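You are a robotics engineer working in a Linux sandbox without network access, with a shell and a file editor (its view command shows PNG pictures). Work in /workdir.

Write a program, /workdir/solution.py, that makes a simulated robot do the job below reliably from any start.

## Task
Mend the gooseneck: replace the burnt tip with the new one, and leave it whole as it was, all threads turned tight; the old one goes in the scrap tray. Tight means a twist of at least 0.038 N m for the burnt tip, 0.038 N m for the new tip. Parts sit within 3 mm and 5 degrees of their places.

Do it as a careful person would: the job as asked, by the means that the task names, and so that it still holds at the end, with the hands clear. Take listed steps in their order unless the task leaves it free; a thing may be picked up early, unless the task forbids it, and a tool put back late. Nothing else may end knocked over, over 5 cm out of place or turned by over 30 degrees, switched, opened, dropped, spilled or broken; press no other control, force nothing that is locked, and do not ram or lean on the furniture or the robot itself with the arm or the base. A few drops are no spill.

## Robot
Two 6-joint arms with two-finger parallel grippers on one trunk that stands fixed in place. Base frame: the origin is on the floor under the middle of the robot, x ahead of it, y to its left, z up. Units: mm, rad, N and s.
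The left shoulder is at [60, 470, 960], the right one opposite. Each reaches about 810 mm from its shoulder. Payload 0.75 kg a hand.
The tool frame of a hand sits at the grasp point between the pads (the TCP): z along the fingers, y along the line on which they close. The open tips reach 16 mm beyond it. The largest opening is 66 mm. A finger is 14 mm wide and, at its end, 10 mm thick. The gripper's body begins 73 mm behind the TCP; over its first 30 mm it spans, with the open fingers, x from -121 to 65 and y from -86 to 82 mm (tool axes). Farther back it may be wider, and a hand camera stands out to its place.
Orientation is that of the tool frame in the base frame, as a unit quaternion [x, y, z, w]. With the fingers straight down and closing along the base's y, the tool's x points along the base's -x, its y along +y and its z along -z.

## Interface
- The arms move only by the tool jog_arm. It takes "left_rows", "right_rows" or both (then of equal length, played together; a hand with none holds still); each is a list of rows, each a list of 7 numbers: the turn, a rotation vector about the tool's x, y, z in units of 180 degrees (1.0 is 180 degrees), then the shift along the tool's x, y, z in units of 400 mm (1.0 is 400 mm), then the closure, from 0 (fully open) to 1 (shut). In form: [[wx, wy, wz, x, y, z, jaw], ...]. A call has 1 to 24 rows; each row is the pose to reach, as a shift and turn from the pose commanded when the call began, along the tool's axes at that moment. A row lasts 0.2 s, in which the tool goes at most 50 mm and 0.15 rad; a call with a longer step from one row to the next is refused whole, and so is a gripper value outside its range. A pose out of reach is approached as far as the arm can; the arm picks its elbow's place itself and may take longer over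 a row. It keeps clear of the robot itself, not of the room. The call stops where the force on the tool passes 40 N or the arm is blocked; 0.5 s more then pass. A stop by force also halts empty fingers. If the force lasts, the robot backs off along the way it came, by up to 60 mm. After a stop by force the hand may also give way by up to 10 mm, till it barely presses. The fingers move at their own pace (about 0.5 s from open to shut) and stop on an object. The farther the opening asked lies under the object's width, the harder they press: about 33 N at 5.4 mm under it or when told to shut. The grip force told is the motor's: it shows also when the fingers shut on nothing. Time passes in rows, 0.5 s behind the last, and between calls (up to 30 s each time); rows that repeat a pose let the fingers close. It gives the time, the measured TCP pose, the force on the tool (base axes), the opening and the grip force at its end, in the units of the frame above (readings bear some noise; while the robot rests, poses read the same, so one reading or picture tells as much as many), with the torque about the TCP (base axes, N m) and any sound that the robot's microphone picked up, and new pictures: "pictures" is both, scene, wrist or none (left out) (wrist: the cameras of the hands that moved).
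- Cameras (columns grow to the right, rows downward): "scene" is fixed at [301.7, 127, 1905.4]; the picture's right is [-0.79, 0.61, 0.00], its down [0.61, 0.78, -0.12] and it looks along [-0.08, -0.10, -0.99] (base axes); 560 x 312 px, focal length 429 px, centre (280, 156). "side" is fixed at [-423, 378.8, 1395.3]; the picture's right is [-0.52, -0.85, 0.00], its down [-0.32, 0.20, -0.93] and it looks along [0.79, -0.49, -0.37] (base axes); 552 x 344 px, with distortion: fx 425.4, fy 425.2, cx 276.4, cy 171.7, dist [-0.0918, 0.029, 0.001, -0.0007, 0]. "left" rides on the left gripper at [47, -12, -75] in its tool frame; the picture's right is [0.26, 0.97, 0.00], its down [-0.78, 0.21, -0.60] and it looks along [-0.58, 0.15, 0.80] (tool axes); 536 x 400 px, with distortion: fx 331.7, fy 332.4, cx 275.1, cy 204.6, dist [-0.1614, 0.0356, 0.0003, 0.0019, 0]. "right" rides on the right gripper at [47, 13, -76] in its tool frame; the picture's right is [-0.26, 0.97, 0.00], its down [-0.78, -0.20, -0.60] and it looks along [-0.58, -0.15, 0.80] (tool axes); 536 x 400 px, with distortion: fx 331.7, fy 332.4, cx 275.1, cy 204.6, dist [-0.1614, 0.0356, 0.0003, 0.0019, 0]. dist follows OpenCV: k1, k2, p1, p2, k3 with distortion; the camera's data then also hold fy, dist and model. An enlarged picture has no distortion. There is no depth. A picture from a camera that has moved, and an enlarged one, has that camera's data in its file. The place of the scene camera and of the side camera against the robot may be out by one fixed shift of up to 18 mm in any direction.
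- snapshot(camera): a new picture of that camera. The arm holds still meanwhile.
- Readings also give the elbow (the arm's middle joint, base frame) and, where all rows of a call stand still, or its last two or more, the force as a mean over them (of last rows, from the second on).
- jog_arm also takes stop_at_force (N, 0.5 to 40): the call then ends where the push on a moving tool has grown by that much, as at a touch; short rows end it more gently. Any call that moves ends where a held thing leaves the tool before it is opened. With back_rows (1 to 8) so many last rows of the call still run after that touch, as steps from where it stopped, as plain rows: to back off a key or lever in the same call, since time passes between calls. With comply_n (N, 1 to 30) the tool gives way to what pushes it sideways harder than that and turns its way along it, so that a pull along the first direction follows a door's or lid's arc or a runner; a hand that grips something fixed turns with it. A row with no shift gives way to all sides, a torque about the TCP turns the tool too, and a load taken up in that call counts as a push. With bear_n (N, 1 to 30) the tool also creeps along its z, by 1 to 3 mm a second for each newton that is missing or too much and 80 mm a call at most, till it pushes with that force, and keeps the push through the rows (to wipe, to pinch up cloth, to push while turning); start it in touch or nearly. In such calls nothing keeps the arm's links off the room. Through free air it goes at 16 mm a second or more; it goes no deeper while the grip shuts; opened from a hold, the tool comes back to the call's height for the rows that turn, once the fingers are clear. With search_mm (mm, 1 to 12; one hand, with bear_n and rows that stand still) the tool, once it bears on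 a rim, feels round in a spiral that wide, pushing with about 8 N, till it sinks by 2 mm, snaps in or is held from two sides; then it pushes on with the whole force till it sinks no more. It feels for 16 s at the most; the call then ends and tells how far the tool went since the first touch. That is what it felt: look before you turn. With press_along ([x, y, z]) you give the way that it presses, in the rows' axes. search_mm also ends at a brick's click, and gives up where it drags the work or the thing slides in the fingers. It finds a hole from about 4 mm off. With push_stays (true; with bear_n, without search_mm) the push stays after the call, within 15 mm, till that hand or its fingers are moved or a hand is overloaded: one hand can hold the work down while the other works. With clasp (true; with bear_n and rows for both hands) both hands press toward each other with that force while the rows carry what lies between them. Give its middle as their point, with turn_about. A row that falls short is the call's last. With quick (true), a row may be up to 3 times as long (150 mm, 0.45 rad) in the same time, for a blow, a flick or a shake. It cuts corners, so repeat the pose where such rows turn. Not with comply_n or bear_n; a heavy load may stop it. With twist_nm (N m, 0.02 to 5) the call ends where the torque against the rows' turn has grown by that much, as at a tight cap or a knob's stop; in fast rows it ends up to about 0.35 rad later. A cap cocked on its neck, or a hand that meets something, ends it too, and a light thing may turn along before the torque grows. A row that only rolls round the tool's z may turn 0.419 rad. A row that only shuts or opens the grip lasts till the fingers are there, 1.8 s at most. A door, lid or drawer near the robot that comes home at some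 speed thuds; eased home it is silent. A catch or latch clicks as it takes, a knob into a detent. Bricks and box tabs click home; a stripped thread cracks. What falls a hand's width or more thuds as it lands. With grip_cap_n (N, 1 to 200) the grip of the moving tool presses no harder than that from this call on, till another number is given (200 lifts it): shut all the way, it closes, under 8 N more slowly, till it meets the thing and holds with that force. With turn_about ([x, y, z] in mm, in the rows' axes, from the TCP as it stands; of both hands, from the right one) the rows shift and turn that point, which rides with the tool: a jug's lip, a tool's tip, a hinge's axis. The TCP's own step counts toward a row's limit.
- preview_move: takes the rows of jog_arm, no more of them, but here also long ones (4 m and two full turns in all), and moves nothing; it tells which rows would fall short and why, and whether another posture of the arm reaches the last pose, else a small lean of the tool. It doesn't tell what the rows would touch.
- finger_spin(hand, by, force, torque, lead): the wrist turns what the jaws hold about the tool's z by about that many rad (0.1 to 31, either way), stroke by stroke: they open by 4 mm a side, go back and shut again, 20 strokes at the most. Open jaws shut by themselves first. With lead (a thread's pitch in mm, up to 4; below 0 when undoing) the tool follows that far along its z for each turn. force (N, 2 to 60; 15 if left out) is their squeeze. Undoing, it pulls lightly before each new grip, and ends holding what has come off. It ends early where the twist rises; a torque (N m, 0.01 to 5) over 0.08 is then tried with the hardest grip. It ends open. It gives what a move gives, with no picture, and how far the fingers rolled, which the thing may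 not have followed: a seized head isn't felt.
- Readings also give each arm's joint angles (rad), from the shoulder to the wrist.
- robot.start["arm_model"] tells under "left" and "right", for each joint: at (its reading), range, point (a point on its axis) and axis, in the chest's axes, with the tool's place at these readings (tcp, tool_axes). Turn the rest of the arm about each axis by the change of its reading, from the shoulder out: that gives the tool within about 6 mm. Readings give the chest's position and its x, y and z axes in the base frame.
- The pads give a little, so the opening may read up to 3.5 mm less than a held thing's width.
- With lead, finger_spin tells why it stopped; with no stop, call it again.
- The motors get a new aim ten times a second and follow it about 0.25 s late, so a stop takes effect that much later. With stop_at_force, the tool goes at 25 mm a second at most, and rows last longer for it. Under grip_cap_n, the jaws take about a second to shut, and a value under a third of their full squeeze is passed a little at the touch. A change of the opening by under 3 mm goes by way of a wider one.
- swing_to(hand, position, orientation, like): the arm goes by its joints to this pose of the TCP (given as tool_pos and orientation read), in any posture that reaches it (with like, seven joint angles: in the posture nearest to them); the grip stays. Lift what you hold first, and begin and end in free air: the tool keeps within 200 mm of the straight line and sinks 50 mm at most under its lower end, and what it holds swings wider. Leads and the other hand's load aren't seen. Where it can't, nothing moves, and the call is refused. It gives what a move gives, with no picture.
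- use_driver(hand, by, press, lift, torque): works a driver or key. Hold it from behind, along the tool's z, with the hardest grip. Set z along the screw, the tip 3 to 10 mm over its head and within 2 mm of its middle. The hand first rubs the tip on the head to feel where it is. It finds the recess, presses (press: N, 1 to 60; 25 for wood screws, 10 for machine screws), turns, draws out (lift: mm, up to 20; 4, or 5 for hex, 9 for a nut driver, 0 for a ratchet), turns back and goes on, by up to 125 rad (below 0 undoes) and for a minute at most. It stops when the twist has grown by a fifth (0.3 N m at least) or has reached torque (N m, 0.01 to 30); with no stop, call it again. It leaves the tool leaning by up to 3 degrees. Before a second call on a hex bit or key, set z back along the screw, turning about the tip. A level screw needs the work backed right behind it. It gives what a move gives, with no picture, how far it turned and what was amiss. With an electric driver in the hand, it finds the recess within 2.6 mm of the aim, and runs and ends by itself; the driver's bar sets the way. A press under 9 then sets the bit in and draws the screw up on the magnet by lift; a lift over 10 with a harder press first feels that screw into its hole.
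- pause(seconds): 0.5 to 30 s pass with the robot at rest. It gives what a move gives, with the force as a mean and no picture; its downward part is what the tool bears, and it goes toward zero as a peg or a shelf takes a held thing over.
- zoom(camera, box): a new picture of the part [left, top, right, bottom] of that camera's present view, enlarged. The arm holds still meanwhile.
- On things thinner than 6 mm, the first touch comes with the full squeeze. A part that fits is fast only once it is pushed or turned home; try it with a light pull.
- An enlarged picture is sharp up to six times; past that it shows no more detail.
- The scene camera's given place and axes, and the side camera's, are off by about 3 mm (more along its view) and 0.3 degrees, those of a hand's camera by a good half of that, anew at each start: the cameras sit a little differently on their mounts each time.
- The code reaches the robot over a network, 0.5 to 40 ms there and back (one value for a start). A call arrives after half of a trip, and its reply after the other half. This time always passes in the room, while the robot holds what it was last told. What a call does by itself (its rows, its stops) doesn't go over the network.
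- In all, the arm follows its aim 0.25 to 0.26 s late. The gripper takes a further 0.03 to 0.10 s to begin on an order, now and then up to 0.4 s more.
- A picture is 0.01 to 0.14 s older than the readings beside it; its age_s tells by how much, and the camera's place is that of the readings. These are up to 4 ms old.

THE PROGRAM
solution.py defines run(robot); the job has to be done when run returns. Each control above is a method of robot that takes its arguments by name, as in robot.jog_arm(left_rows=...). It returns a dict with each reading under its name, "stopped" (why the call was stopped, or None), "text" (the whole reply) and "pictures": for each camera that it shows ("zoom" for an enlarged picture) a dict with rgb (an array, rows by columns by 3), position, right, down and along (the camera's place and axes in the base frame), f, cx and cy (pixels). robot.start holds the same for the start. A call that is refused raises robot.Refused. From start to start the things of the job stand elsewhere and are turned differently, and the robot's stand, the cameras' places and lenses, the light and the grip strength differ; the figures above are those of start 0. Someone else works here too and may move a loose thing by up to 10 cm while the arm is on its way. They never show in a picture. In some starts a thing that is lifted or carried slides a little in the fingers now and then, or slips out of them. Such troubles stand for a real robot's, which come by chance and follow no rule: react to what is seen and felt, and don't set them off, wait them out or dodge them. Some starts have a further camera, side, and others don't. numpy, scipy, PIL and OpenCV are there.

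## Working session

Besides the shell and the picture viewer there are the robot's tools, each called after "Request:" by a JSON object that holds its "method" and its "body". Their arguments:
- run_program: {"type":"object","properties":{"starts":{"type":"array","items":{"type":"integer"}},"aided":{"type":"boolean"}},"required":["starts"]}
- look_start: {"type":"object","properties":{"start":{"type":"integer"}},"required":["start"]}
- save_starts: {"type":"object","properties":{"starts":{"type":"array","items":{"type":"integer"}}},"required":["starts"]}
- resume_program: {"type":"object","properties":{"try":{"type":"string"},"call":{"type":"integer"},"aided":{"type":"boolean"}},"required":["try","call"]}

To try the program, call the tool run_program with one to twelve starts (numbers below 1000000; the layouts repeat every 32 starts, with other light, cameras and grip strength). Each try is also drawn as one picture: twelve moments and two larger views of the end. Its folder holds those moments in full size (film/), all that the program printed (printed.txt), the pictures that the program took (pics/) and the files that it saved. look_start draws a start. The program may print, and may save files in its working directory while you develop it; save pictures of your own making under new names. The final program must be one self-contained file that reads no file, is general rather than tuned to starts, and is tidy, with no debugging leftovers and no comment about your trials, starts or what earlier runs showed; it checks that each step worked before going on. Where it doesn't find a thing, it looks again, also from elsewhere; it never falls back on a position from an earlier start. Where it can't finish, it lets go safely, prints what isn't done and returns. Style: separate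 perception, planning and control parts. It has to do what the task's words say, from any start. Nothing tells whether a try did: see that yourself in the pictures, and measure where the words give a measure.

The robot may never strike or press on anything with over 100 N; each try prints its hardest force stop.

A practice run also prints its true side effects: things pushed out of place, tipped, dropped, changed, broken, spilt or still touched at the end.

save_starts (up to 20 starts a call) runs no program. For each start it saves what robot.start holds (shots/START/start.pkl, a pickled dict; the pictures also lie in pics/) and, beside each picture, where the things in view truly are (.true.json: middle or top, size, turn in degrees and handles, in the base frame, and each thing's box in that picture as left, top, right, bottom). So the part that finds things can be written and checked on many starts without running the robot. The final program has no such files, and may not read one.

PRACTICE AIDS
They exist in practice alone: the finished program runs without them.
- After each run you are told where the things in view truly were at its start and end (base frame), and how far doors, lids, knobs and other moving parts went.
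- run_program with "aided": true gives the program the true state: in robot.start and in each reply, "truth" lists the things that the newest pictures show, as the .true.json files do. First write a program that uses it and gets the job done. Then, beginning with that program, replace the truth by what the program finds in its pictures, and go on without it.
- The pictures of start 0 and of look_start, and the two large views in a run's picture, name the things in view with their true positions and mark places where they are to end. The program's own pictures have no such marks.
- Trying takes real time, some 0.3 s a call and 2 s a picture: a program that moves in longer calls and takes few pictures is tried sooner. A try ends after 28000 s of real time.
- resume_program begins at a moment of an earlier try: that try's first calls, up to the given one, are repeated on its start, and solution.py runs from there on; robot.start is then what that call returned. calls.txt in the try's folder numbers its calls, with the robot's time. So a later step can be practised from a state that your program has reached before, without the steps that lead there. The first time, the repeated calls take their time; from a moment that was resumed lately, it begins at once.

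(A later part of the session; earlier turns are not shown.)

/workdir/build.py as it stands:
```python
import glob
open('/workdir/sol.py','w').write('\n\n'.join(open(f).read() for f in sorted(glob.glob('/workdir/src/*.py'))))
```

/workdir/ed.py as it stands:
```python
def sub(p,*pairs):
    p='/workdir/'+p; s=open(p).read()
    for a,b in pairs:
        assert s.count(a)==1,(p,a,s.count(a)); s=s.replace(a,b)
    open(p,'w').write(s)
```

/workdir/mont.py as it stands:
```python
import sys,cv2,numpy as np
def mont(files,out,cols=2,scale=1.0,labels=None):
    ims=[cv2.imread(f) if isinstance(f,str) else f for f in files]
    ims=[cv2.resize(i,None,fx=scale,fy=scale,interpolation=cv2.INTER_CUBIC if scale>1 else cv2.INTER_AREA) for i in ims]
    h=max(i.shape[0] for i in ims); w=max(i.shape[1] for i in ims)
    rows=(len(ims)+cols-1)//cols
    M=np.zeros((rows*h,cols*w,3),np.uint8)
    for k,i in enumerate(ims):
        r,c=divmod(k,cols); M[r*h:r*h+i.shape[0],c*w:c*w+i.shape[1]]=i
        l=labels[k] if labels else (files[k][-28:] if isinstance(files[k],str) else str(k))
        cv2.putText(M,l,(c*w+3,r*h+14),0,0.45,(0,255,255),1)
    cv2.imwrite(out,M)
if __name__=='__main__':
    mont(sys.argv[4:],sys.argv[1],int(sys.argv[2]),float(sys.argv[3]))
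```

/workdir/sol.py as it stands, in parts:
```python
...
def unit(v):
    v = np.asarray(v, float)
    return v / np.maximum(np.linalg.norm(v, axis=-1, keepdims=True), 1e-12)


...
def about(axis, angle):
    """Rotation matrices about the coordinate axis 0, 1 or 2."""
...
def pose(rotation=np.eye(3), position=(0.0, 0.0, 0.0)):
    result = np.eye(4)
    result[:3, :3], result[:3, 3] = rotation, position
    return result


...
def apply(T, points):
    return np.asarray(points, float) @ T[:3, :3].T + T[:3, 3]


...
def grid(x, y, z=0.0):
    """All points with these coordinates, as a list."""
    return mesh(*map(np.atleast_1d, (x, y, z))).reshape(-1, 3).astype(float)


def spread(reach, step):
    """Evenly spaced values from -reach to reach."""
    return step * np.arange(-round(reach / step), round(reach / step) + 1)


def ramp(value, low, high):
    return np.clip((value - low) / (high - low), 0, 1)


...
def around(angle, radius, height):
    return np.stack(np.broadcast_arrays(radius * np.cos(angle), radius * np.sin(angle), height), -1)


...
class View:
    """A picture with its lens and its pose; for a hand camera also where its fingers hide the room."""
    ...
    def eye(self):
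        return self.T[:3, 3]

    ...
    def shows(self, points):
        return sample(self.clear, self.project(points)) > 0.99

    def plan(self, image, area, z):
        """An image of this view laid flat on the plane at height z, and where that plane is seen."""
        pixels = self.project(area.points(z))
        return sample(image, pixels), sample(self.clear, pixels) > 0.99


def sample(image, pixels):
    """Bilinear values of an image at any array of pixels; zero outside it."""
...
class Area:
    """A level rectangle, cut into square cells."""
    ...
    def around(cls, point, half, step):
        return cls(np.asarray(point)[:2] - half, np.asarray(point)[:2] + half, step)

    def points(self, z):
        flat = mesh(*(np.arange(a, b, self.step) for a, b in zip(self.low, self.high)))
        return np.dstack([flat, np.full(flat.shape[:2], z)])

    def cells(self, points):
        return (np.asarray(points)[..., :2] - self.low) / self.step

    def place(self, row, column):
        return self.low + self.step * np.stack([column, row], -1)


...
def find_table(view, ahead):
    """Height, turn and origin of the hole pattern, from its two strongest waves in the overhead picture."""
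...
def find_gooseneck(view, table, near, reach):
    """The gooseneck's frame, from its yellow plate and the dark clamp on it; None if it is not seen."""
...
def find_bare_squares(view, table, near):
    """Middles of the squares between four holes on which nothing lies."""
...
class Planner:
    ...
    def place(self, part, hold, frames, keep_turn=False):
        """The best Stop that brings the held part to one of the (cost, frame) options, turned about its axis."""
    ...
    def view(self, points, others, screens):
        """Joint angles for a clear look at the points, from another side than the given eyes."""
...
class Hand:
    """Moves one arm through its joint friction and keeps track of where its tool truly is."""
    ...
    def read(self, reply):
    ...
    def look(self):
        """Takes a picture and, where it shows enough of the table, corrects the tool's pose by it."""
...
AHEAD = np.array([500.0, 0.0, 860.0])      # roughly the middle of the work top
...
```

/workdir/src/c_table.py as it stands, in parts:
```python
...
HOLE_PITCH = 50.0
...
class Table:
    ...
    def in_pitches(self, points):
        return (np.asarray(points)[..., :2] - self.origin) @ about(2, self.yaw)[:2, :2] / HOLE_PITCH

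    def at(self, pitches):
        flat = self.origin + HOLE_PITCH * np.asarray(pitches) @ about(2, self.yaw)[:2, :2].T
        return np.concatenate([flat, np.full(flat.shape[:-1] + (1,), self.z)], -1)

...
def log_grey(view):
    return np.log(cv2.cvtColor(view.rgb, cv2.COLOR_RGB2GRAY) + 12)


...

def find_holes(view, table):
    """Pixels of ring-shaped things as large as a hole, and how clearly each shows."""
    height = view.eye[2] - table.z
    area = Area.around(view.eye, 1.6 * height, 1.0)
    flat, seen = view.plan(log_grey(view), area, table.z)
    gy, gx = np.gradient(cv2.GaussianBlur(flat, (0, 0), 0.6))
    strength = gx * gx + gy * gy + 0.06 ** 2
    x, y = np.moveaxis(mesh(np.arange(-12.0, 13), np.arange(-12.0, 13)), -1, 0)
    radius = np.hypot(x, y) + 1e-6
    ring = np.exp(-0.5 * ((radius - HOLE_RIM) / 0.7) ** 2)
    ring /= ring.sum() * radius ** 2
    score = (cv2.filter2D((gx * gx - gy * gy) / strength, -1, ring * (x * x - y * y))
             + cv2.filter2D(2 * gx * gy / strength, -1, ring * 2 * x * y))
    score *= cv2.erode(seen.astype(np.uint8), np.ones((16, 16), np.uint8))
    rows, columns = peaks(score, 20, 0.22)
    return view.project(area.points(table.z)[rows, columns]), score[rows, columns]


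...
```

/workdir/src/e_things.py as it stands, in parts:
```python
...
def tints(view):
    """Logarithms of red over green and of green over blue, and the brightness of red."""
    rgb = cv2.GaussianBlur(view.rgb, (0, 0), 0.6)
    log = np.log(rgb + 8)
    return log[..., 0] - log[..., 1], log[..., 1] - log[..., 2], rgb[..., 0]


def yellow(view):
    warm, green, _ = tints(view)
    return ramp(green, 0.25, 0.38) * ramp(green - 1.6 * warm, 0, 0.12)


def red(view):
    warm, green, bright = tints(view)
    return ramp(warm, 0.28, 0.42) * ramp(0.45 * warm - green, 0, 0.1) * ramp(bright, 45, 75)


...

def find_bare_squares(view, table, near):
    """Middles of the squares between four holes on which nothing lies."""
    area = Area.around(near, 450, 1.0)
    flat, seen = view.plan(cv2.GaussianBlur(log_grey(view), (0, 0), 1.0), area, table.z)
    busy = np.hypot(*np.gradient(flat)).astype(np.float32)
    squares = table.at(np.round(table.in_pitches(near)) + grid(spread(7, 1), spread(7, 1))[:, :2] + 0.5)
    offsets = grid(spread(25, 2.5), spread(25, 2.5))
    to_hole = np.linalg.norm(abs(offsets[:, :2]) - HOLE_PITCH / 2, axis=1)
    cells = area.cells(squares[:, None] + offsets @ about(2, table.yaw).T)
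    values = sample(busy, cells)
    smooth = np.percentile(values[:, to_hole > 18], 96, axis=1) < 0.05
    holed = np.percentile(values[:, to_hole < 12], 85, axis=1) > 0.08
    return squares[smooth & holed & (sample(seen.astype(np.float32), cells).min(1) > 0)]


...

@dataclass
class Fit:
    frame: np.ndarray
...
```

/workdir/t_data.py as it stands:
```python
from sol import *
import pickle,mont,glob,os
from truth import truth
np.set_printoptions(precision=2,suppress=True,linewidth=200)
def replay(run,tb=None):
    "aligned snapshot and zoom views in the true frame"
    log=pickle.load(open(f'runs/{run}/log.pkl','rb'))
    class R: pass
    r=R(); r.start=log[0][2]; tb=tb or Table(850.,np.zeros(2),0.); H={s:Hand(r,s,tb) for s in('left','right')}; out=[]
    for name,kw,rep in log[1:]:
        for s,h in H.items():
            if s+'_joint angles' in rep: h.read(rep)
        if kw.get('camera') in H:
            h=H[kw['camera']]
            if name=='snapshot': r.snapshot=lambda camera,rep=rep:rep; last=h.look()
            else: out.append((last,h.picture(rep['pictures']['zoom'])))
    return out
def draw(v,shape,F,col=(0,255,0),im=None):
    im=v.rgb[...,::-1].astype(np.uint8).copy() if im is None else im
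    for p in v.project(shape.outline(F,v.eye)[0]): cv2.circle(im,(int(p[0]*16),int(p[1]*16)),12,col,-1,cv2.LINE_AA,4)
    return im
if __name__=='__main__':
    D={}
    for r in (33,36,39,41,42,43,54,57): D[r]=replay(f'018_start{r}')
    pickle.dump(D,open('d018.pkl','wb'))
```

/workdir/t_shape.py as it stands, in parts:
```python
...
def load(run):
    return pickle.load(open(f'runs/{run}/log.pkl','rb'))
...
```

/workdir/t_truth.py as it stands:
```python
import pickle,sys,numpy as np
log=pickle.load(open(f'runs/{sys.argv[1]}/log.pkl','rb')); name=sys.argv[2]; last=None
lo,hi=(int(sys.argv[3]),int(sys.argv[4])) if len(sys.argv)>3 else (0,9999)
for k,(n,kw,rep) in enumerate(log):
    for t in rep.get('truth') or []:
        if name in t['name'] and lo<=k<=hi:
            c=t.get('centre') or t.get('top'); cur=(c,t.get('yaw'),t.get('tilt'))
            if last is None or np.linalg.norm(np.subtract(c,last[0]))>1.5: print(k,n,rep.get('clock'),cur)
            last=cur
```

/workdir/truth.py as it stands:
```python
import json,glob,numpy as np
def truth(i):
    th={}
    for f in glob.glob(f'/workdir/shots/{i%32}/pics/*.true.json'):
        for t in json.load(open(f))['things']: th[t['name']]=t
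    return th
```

```bash
cd /workdir; grep -v "settle" runs/023_start139/trace.txt | sed -n '/screw_new/,$p' | cut -c1-170 | head -30; echo; grep -v "settle" runs/023_start159/trace.txt | sed -n '/screw_new/,$p' | cut -c1-170 | head -22; echo; head -24 runs/023_start130/trace.txt | cut -c1-150; echo; head -16 runs/023_start140/trace.txt | cut -c1-150
```

```text
134 192.5 == screw_new_tip_in real 300
134 192.5 pick right new tip [33.6 88.2  5.1] ax[57.3 -0.8 -0.1] lean 0 cost 1.7 [ 0.9  0.9  0.5  0.   1.6 -2.2]
140 210.6 look r True (np.int64(106), 153) [0.1 1.9 1.4] z64
141 210.6 confirm True 0.92/0.66 [-0.   0.1  0.1]
145 215.0 look r False (0, 0) [ 0.2  0.3 -0. ] z25
150 221.6 shut new tip 8.9 hold [-21.   -0.   11.1] [57.3 -0.  -0.1]
156 238.1 look r False (0, 0) [-0.3 -0.4 -1.2] z75
157 238.1 hold q 0.80/0.51 [-22.2  -0.2  11.9] [57.3  0.1  0.3] foot [-338.  -254.4   63.1]
160 241.0 look r False (0, 0) [0. 0. 0.] z70
161 241.0 hold q 0.83/0.44 [-22.2  -0.2  11.9] [57.3  0.1  0.5] foot [-338.5 -248.8   59. ]
163 246.4 PRINT Mishap in screwing the new tip in: the right arm was stopped: it fell short.
167 257.2 PRINT Mishap in screwing the new tip in: the right arm was stopped: it fell short.
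171 267.7 PRINT Mishap in screwing the new tip in: the right arm was stopped: it fell short.
174 271.8 PRINT Mishap in screwing the new tip in: the new tip cannot be put down as it sits in the fingers.
177 284.6 PRINT Mishap in screwing the new tip in: the right arm was stopped: it fell short.
180 288.7 PRINT Mishap in screwing the new tip in: the new tip cannot be put down as it sits in the fingers.
183 301.5 PRINT Mishap in screwing the new tip in: the right arm was stopped: it fell short.
183 301.5 == clear_hands real 458
186 305.6 PRINT Mishap in clearing the hands: the new tip cannot be put down as it sits in the fingers.
190 315.6 PRINT Mishap in clearing the hands: the new tip cannot be put down as it sits in the fingers.
197 332.7 look r False (0, 0) [ 0.2 -0.5 -0.6] z75
198 332.7 hold q 0.73/0.50 [-22.3  -0.2  12. ] [57.3  0.1  1.3] foot [-324.1 -250.8   64.2]
199 334.5 PRINT Mishap in clearing the hands: the right arm was stopped: it fell short.
207 349.2 look r False (0, 0) [-0.3 -0.1 -0. ] z71
208 349.2 hold q 0.73/0.49 [-22.4  -0.2  12. ] [57.3  0.1  1.4] foot [-324.3 -248.2   60.4]
211 352.0 look r False (0, 0) [0. 0. 0.] z64
212 352.0 hold q 0.76/0.56 [-22.4  -0.2  12.1] [57.3  0.1  1.5] foot [-328.8 -243.1   54.8]
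213 355.1 PRINT Mishap in clearing the hands: the right arm was stopped: it fell short.
221 369.7 look r False (0, 0) [0. 0. 0.] z69
222 369.7 hold q 0.68/0.53 [-22.4  -0.2  12.1] [57.3  0.1  1.5] foot [-325.1 -245.9   58.5]

149 222.7 == screw_new_tip_in real 319
149 222.7 pick right new tip [-42.2   9.5   8. ] ax[-0.  -0.  57.3] lean 15 cost 0.5 [ 1.1  0.4  1.5 -0.2  1.   0.7]
154 240.8 look r True (np.int64(91), 176) [-0.5 -1.  -0.8] z80
155 240.8 confirm True 0.83/0.99 [-0.3 -0.1 -0. ]
161 247.9 shut new tip 8.8 hold [ 5. -0. 26.] [-14.7   0.  -55.4]
166 259.3 look r False (0, 0) [ 0.  -0.1 -0.2] z76
167 259.3 hold q 0.89/0.52 [ 4.   0.1 27. ] [-15.3  -0.6 -55.2] foot [-326.6 -319.8   49. ]
171 262.9 look r False (0, 0) [ 0.2  0.1 -0.6] z75
172 262.9 hold q 0.89/0.46 [ 3.9  0.1 27.2] [-15.6  -0.6 -55.1] foot [-326.5 -319.2   48. ]
175 269.9 PRINT Mishap in screwing the new tip in: the right arm was stopped: it fell short.
178 273.9 PRINT Mishap in screwing the new tip in: the new tip cannot be put down as it sits in the fingers.
180 278.9 PRINT Mishap in screwing the new tip in: the new tip cannot be put down as it sits in the fingers.
182 284.0 PRINT Mishap in screwing the new tip in: the new tip cannot be put down as it sits in the fingers.
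184 289.0 PRINT Mishap in screwing the new tip in: the new tip cannot be put down as it sits in the fingers.
186 293.9 PRINT Mishap in screwing the new tip in: the new tip cannot be put down as it sits in the fingers.
188 298.9 PRINT Mishap in screwing the new tip in: the new tip cannot be put down as it sits in the fingers.
188 298.9 == clear_hands real 420
198 319.2 look r True (np.int64(81), 126) [-2.1  1.5  0.6] z66
199 319.2 hold q 0.94/0.82 [ 3.9 -0.  26.4] [-14.5  -0.2 -55.4] foot [75.8 73.5 39.2]
202 322.8 look r False (0, 0) [0.3 0.4 0.7] z30
203 322.8 hold q 0.84/0.80 [ 3.9  0.1 26.1] [-14.1  -0.3 -55.5] foot [73.3 73.   3.5]
210 333.2 release [74.8 74.8 -0. ] ax[-0.  -0.  57.3] F [-1.3 -1.2  0.2]

  0   0.0 == survey real 2
  6   5.1 tray [422.  108.5 846.6] ax[ 0.   0.  57.3] squares 19 clutter 0
  9  11.8 look r True (np.int64(668), 1496) [ 1.5 -8.1 -4. ] z255
 17  22.1 G [343.2 -54.9 846.6] scene [349.  -57.5 846.6] table 846.5776024678745
 17  22.1 neck nozzle True 0.91/0.96 [ 0.   0.  92.2] ax[ 0.  -0.1 57.3]
 21  26.6 look r True (np.int64(187), 401) [-0.6  0.1 -0.6] z108
 24  31.7 look r True (np.int64(260), 432) [ 0.8 -0.5 -0.3] z112
 28  36.4 look r True (np.int64(240), 368) [0.8 1.7 0.5] z102
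 32  41.0 look r True (np.int64(174), 216) [0.1 0.6 1.1] z77
 33  41.0 TRAY MOVED [ 73.9 169.4   0. ] ax[ 0.   0.  57.3]
 37  51.7 look r True (np.int64(314), 576) [ 0.2 -1.7 -1. ] z142
 38  51.7 measure new tip [165.5 -69.9   5.2] False 0.25/0.00 False
 48  69.3 look r True (np.int64(235), 471) [ 0.6  0.8 -0.1] z120
 52  75.3 look r True (np.int64(157), 366) [ 0.6 -0.1  1.4] z101
 56  82.6 look r True (np.int64(88), 197) [0.1 0.6 0.5] z77
 57  82.6 measure new tip [   6.4 -180.9   18.1] False 0.26/0.13 False
 61  91.9 look r True (np.int64(227), 328) [-0.1 -0.9 -1. ] z108
 66  97.1 look r True (np.int64(362), 491) [-1.7 -1.6 -5.2] z140
 67  97.1 TRAY MOVED [ 78.9 164.4   0. ] ax[ 0.   0.  57.3]
 70 103.3 look r True (np.int64(334), 480) [0.5 0.8 0.3] z145
 71 103.3 measure new tip [247.9 132.5   5.2] False 0.26/0.03 False
 74 110.3 look r True (np.int64(546), 1515) [-0.5  1.  -0.7] z263
 77 113.7 look r True (np.int64(190), 468) [ 0.3 -0.7  0.1] z118
 81 119.3 look r True (np.int64(101), 373) [-0.2 -0.7 -0.6] z100

  0   0.0 == survey real 1
  6   3.7 tray [435.5 160.7 847.6] ax[ 0.   0.  57.3] squares 42 clutter 1
  9  10.1 look l True (np.int64(565), 1509) [-6.4 13.1 -2.1] z258
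 12  15.1 look l True (np.int64(360), 1153) [ 0. -0.  1.] z234
 16  20.5 look l True (np.int64(604), 1191) [-0.8 -0.6 -0.1] z233
 17  20.5 G [343.2 107.9 847.6] scene [345.5 104.7 847.6] table 847.5848943423453
 17  20.5 neck nozzle True 0.91/0.95 [ 0.   0.  92.1] ax[ 0.  -0.1 57.3]
 28  35.6 look l True (np.int64(169), 326) [0.3 0.3 2.1] z105
 33  43.0 measure new tip [  47.5 -181.6   18.1] False 0.20/0.00 False
 36  48.5 look l True (np.int64(102), 360) [-0.4 -0.2  0.6] z101
 40  53.8 look l True (np.int64(170), 307) [ 0.6  0.1 -0.8] z106
 45  63.6 look l True (np.int64(89), 211) [0.1 0.5 1.2] z75
 46  63.6 measure new tip [  59.3 -181.5   18.1] False 0.26/0.00 False
 53  75.0 look l True (np.int64(278), 595) [-0.4 -0.6 -0.4] z147
 58  84.9 look l True (np.int64(207), 381) [ 0.4 -0.8 -0.2] z101
 63  92.1 measure new tip [36.5 49.9  5.2] False 0.32/0.00 False
```

```bash
cd /workdir; cat > t_ov.py <<'E'
from t_data import *
import sys
def overview(run):
    log=pickle.load(open(f'runs/{run}/log.pkl','rb')); z=[r['pictures']['zoom'] for n,k,r in log if n=='zoom' and k['camera']=='scene'][:4]
    v=View({**z[0],'rgb':np.vstack([np.hstack([z[0]['rgb'],z[1]['rgb']]),np.hstack([z[2]['rgb'],z[3]['rgb']])])})
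    return log,v,find_table(View(log[0][2]['pictures']['scene']),AHEAD)
if __name__=='__main__':
  for run in sys.argv[1:]:
    log,v,tb=overview(run); G=find_gooseneck(v,tb,AHEAD,450); sq=find_bare_squares(v,tb,G[:3,3])
    A=Area(np.array([-50.,-550]),np.array([750.,550]),1.5); im=v.plan(v.rgb,A,tb.z)[0][...,::-1]; im=(255*(im.clip(0)/255)**.6).astype(np.uint8).copy()
    for p in A.cells(sq): cv2.circle(im,(int(p[0]),int(p[1])),5,(0,255,0),-1)
    cv2.imwrite(f'v/o{run[-3:]}.png',np.rot90(im[::-1],1)); print(run,len(sq))
E
python3 t_ov.py 023_start130 023_start140 023_start139 023_start159; python3 mont.py v/a.png 2 1 v/o130.png v/o140.png v/o139.png v/o159.png
```

```text
023_start130 19
023_start140 42
023_start139 20
023_start159 13
```

View /workdir/v/a.png

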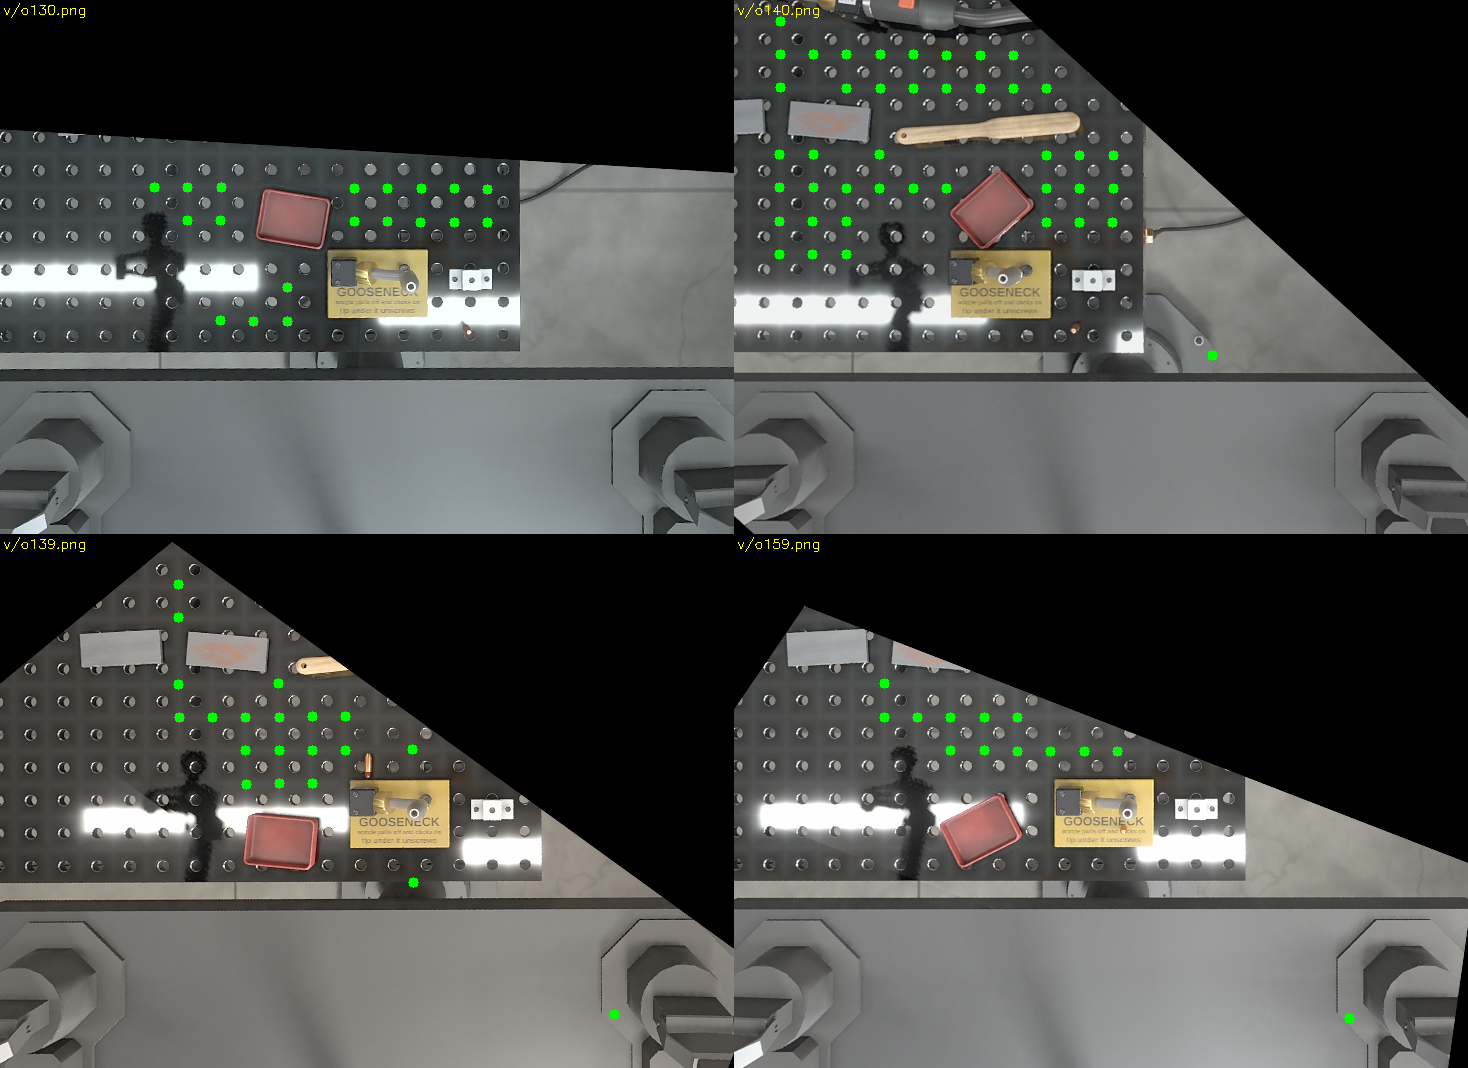

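```bash
cd /workdir; python3 t_truth.py 023_start139 nozzle | tail -8; python3 - <<'E'
import pickle,numpy as np
log=pickle.load(open('/workdir/runs/023_start139/log.pkl','rb'))
for k in list(range(150,190)):
    n,kw,r=log[k]
    if 'clock' in r: print(k,n,len(kw.get('right_rows',[])),r['clock'],r['right_tool_pos'],np.round(r['right_joint angles'],2),r['right_wrist_force'],r.get('heard'),r['text'][:0])
print(log[163][2]['text'][:400])
E
```

```text
38 jog_arm 56.5 ([350.0, -100.0, 1001.0], -90.0, 0)
42 jog_arm 60.8 ([349.0, -100.0, 1049.0], -93.0, 0)
43 jog_arm 66.2 ([223.0, -76.0, 956.0], -78.0, 0)
48 jog_arm 71.5 ([224.0, -76.0, 888.0], -78.0, 0)
52 jog_arm 74.6 ([224.0, -76.0, 884.0], -78.0, 0)
54 jog_arm 77.0 ([217.0, -76.0, 882.0], -79.0, 12)
55 jog_arm 79.7 ([332.0, -74.0, 14.0], 135.0, 87)
56 jog_arm 80.7 ([330.0, -76.0, 12.0], 129.0, 90)
150 jog_arm 1 221.6 [405.6, -12.6, 866.5] [ 0.93  0.94  0.    0.7  -0.03  1.52 -2.27] [-3.0, -4.3, 0.1] None 
151 jog_arm 9 223.9 [405.4, -13.4, 908.9] [ 0.93  0.94  0.    0.56 -0.03  1.66 -2.27] [4.7, 7.4, 1.3] None 
152 jog_arm 17 233.0 [106.3, -130.7, 1044.7] [ 1.46 -0.09  0.    1.73 -0.04  1.45 -1.42] [0.6, 3.5, 0.2] None 
153 jog_arm 16 236.1 [36.6, -364.0, 926.1] [ 1.86 -0.85  0.    2.68 -0.04  1.29 -0.73] [0.9, 2.3, 1.7] None 
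154 pause 0 237.1 [36.3, -364.0, 925.5] [ 1.87 -0.85  0.    2.68 -0.04  1.29 -0.73] [0.4, 1.5, 2.4] None 
155 pause 0 238.1 [36.3, -364.1, 925.3] [ 1.87 -0.85  0.    2.68 -0.04  1.29 -0.73] [0.2, 0.3, 0.9] None 
158 jog_arm 8 240.0 [35.8, -358.8, 921.0] [ 1.87 -0.82  0.    2.69 -0.05  1.25 -0.73] [-0.5, -1.1, 2.7] None 
159 pause 0 241.0 [35.8, -358.9, 920.8] [ 1.87 -0.82  0.    2.69 -0.05  1.25 -0.73] [0.1, -0.9, 2.7] None 
162 jog_arm 12 244.1 [36.5, -359.4, 919.9] [ 1.87 -0.8   0.    2.68 -0.05  1.25 -0.73] [0.7, -0.3, 2.8] None 
163 jog_arm 12 246.4 [36.4, -360.9, 922.7] [ 1.87 -0.79  0.    2.67 -0.05  1.28 -0.73] [-0.4, 1.0, 2.4] None 
164 pause 0 248.4 [36.4, -361.1, 922.4] [ 1.87 -0.79  0.    2.67 -0.05  1.28 -0.73] [0.6, 0.2, 2.7] None 
165 jog_arm 4 249.8 [36.4, -361.2, 922.3] [ 1.87 -0.79  0.    2.67 -0.05  1.28 -0.73] [1.3, 1.6, 1.8] None 
166 swing_to 0 250.5 [35.9, -361.0, 923.1] [ 1.88 -0.8   0.    2.67 -0.05  1.28 -0.73] [0.3, 1.2, -1.9] None 
167 jog_arm 14 257.2 [33.7, -364.4, 923.6] [ 1.9  -0.84  0.    2.69 -0.05  1.28 -0.34] [-1.2, 3.8, 0.3] None 
168 pause 0 259.2 [33.8, -364.7, 923.4] [ 1.9  -0.84  0.    2.69 -0.05  1.28 -0.34] [-1.1, 2.9, -0.2] None 
169 jog_arm 4 260.5 [33.8, -364.9, 923.3] [ 1.9  -0.84  0.    2.69 -0.05  1.28 -0.34] [-0.7, 2.4, -0.6] None 
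170 swing_to 0 261.3 [33.3, -364.8, 924.3] [ 1.9  -0.85  0.    2.69 -0.05  1.28 -0.33] [0.9, 1.0, -1.2] None 
171 jog_arm 11 267.7 [32.7, -366.3, 924.1] [ 1.92 -0.87  0.    2.7  -0.05  1.28 -0.12] [0.9, 1.6, 3.4] None 
172 pause 0 269.8 [32.7, -366.4, 924.0] [ 1.91 -0.87  0.    2.7  -0.05  1.28 -0.12] [-0.1, 0.9, 2.6] None 
173 jog_arm 4 271.1 [32.8, -366.5, 923.9] [ 1.91 -0.87  0.    2.7  -0.05  1.28 -0.12] [-0.2, 1.5, 2.9] None 
174 swing_to 0 271.8 [32.6, -366.2, 924.5] [ 1.91 -0.87  0.    2.7  -0.04  1.28 -0.13] [0.3, 0.1, -0.8] None 
175 pause 0 277.4 [32.3, -366.4, 925.6] [ 1.92 -0.88  0.    2.7  -0.04  1.28 -0.12] [0.1, 3.1, 0.5] None 
176 jog_arm 4 278.7 [32.1, -365.8, 926.6] [ 1.91 -0.89  0.    2.7  -0.04  1.28 -0.13] [-0.4, 1.6, -2.5] None 
177 jog_arm 9 284.6 [31.7, -367.5, 924.2] [ 1.92 -0.88  0.    2.7  -0.05  1.28  0.1 ] [0.0, 0.7, 4.6] None 
178 pause 0 286.7 [31.8, -367.7, 924.0] [ 1.92 -0.88  0.    2.7  -0.05  1.28  0.1 ] [1.0, 2.2, 5.0] None 
179 jog_arm 4 288.0 [31.8, -367.7, 923.9] [ 1.92 -0.88  0.    2.7  -0.05  1.28  0.1 ] [0.0, 0.8, 4.8] None 
180 swing_to 0 288.7 [31.7, -367.1, 925.5] [ 1.92 -0.89  0.    2.7  -0.05  1.28  0.1 ] [0.1, 1.6, -0.9] None 
181 pause 0 294.2 [31.6, -366.9, 925.7] [ 1.93 -0.89  0.    2.7  -0.05  1.28  0.1 ] [0.1, 0.7, -0.4] None 
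182 jog_arm 4 295.5 [32.1, -366.5, 926.8] [ 1.92 -0.9   0.    2.7  -0.05  1.28  0.1 ] [-1.4, 0.4, -2.0] None 
183 jog_arm 7 301.5 [32.4, -368.2, 924.7] [ 1.92 -0.9   0.    2.7  -0.04  1.28  0.25] [1.4, 2.0, 5.3] None 
184 pause 0 303.5 [32.4, -368.4, 924.5] [ 1.92 -0.9   0.    2.7  -0.04  1.28  0.26] [1.3, 2.6, 5.2] None 
185 jog_arm 4 304.8 [32.4, -368.4, 924.4] [ 1.92 -0.9   0.    2.7  -0.04  1.28  0.26] [2.2, 2.7, 6.3] None 
186 swing_to 0 305.6 [32.2, -368.1, 925.2] [ 1.92 -0.9   0.    2.7  -0.04  1.28  0.26] [0.1, 2.4, -2.3] None 
187 pause 0 310.9 [31.8, -367.7, 926.3] [ 1.92 -0.91  0.    2.7  -0.04  1.28  0.26] [0.2, 1.4, -1.0] None 
188 jog_arm 4 312.2 [31.8, -367.7, 926.8] [ 1.92 -0.92  0.    2.7  -0.04  1.28  0.25] [-0.8, -1.4, -0.1] None 
189 pause 0 314.2 [31.8, -367.5, 927.0] [ 1.92 -0.92  0.    2.7  -0.04  1.28  0.25] [0.1, -0.6, -0.8] None 
clock: 246.4
left_tool_pos: [298.9, 469.9, 1158.0]
left_orientation: [0.001, 1.0, 0.0, -0.003]
left_wrist_force: [0.3, -0.6, -0.4]
left_wrist_torque: [0.01, 0.01, -0.02]
left_gripper_width: 66.0
left_gripper_force: 0.0
left_joint angles: [0.0, -0.34, 0.0, 1.588, 0.002, 1.901, -0.003]
left_elbow: [15.1, 468.6, 1261.6]
right_tool_pos: [36.4, -360.9, 922.7]
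right_orientation: [0.966, -0.259, 0.025, -
```

View /workdir/runs/023_start139/film.png

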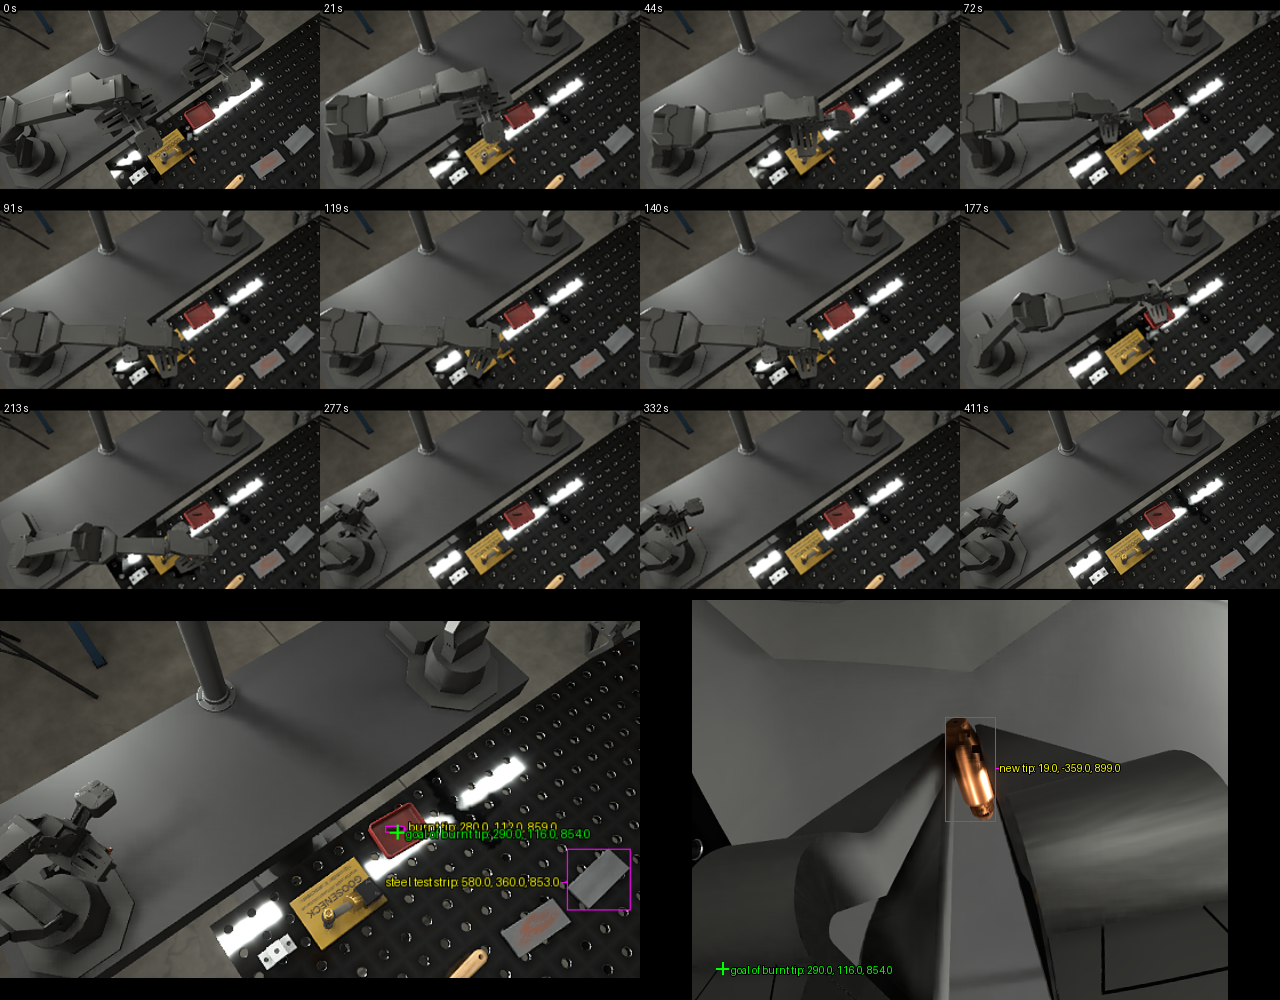

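```bash
cd /workdir; cat > /tmp/e6.py <<'E'
import sys; sys.path.insert(0,'/workdir')
from ed import sub
sub('src/c_table.py',
('''def find_holes(view, table):
    """Pixels of ring-shaped things as large as a hole, and how clearly each shows."""
    height = view.eye[2] - table.z
    area = Area.around(view.eye, 1.6 * height, 1.0)
''','''def hole_likeness(view, table, area):
    """For each cell of an area with millimetre steps, how clearly it is the middle of a ring as large as a hole."""
'''),
('''    score *= cv2.erode(seen.astype(np.uint8), np.ones((16, 16), np.uint8))
    rows, columns''','''    return score * cv2.erode(seen.astype(np.uint8), np.ones((16, 16), np.uint8))


def find_holes(view, table):
    """Pixels of what looks like a hole, and how clearly each shows."""
    area = Area.around(view.eye, 1.6 * (view.eye[2] - table.z), 1.0)
    score = hole_likeness(view, table, area)
    rows, columns'''))
s=open('/workdir/src/e_things.py').read()
i=s.index('def find_bare_squares'); j=s.index('@dataclass\nclass Fit')
s=s[:i]+'''def find_squares(view, table, near):
    """Middles of the table's squares that show holes in at least three corners, and whether each is bare."""
    area = Area.around(near, 420, 1.0)
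    squares = table.at(np.round(table.in_pitches(near)) + grid(spread(7, 1), spread(7, 1))[:, :2] + 0.5)

    def values(image, offsets):
        return sample(image.astype(np.float32), area.cells(squares[:, None] + offsets @ about(2, table.yaw).T))

    corners, offsets = grid(*[[-HOLE_PITCH / 2, HOLE_PITCH / 2]] * 2), grid(spread(25, 2.5), spread(25, 2.5))
    holed = (values(ndimage.maximum_filter(hole_likeness(view, table, area), 5), corners) > 0.2).sum(1) >= 3
    flat, seen = view.plan(log_grey(view), area, table.z)
    between = offsets[np.linalg.norm(offsets[:, None] - corners, axis=2).min(1) > 18]
    busy = np.hypot(*np.gradient(cv2.GaussianBlur(flat, (0, 0), 1.5)))
    bare = (np.percentile(values(busy, between), 97, axis=1) < 0.05) & (values(seen, offsets).min(1) > 0)
    return squares[holed], bare[holed]


def find_clutter(view, table, area, charted):
    """Frames and sizes of larger coloured things other than plate and tray, in cells that are not yet charted.

    Marks the cells that this view shows steeply enough as charted.
    """
    warm, green, bright = tints(view)
    image = ramp(np.hypot(warm, green), 0.15, 0.25) * ramp(bright, 90, 130) * (1 - yellow(view)) * (1 - red(view))
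    flat, seen = view.plan(image, area, table.z + 30)
    seen &= unit(area.points(table.z + 30) - view.eye)[..., 2] < -0.5
    patches = ndimage.binary_opening((flat > 0.5) & seen, np.ones((7, 7))) & ~charted
    charted |= ndimage.binary_erosion(seen, iterations=8)
    outlines = cv2.findContours(patches.astype(np.uint8), cv2.RETR_EXTERNAL, cv2.CHAIN_APPROX_SIMPLE)[0]
    boxes = [cv2.minAreaRect(outline) for outline in outlines if cv2.contourArea(outline) > 200]
    return [(pose(about(2, np.radians(angle)), np.r_[area.place(row, column), table.z]), area.step * np.array(size))
            for (column, row), size, angle in boxes]


'''+s[j:]
open('/workdir/src/e_things.py','w').write(s)
E
python3 /tmp/e6.py; python3 build.py; cat > t_ov.py <<'E'
from t_data import *
import sys,time
def overview(run):
    log=pickle.load(open(f'runs/{run}/log.pkl','rb')); z=[r['pictures']['zoom'] for n,k,r in log if n=='zoom' and k['camera']=='scene'][:4]
    v=View({**z[0],'rgb':np.vstack([np.hstack([z[0]['rgb'],z[1]['rgb']]),np.hstack([z[2]['rgb'],z[3]['rgb']])])})
    return log,v,find_table(View(log[0][2]['pictures']['scene']),AHEAD)
def looks(log,tb,count):
    class R: pass
    r=R(); r.start=log[0][2]; H={s:Hand(r,s,tb) for s in('left','right')}; out=[]
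    for h in H.values(): h.come_to_rest=lambda:None
    for name,kw,rep in log[1:]:
        for s,h in H.items():
            if s+'_joint angles' in rep: h.read(rep)
        if name=='snapshot' and kw.get('camera') in H:
            h=H[kw['camera']]; r.snapshot=lambda camera,rep=rep:rep; v=h.look()
            if v.aligned: out.append(v)
            if len(out)==count: break
    return out
if __name__=='__main__':
  for run in sys.argv[1:]:
    log,v,tb=overview(run); G=find_gooseneck(v,tb,AHEAD,450); near=G[:3,3]
    A=Area(np.array([150.,near[1]-330]),np.array([750.,near[1]+400]),2); im=v.plan(v.rgb,A,tb.z)[0][...,::-1]; im=(255*(im.clip(0)/255)**.6).astype(np.uint8).copy()
    area=Area.around(near,450,2.); ch=np.zeros(area.points(0).shape[:2],bool); o=[]
    for k,w in enumerate([v]+looks(log,tb,3)):
        t0=time.time(); sq,bare=find_squares(w,tb,near); cl=find_clutter(w,tb,area,ch); o.append('%d/%d/%d'%(len(sq),bare.sum(),len(cl)))
        for p,b in zip(A.cells(sq),bare):
            if b: cv2.circle(im,(int(p[0]),int(p[1])),6 if k==0 else 3,(0,255,0) if k==0 else (255,120,0),-1)
            else: cv2.circle(im,(int(p[0]),int(p[1])),8,(0,0,255),1)
        for T,size in cl: cv2.polylines(im,[A.cells(apply(T,np.c_[np.array([[1,1],[1,-1],[-1,-1],[-1,1]])*size/2,np.zeros(4)])).astype(np.int32)],True,(0,255,255) if k==0 else (255,0,255),2)
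    cv2.imwrite(f'v/o{run.split("start")[1]}.png',np.rot90(im[::-1],1)); print(run,*o,'%.1fs'%(time.time()-t0))
E
rm v/o*.png; python3 t_ov.py $(cd runs; ls -d 023*) ; python3 mont.py v/a.png 4 1 v/o1*.png
```

```text
023_start129 52/23/0 34/6/1 38/5/0 27/7/0 0.4s
023_start130 43/19/0 43/10/2 44/14/0 28/9/0 0.4s
023_start131 53/20/0 40/7/1 42/10/0 27/10/0 0.3s
023_start133 71/33/1 46/4/1 43/7/0 30/8/0 0.3s
023_start135 90/48/1 37/7/0 37/5/0 24/6/0 0.3s
023_start137 90/37/1 37/11/0 29/5/0 38/8/0 0.3s
023_start139 44/18/0 44/10/3 43/17/0 34/7/0 0.3s
023_start140 92/40/1 37/9/0 23/3/0 35/8/0 0.4s
023_start144 94/49/1 38/9/0 38/9/0 27/4/0 0.3s
023_start157 69/34/1 33/12/0 29/8/0 16/3/0 0.3s
023_start158 65/31/1 46/11/0 42/5/0 28/6/0 0.4s
023_start159 32/13/0 48/12/1 46/14/0 21/7/0 0.3s
```

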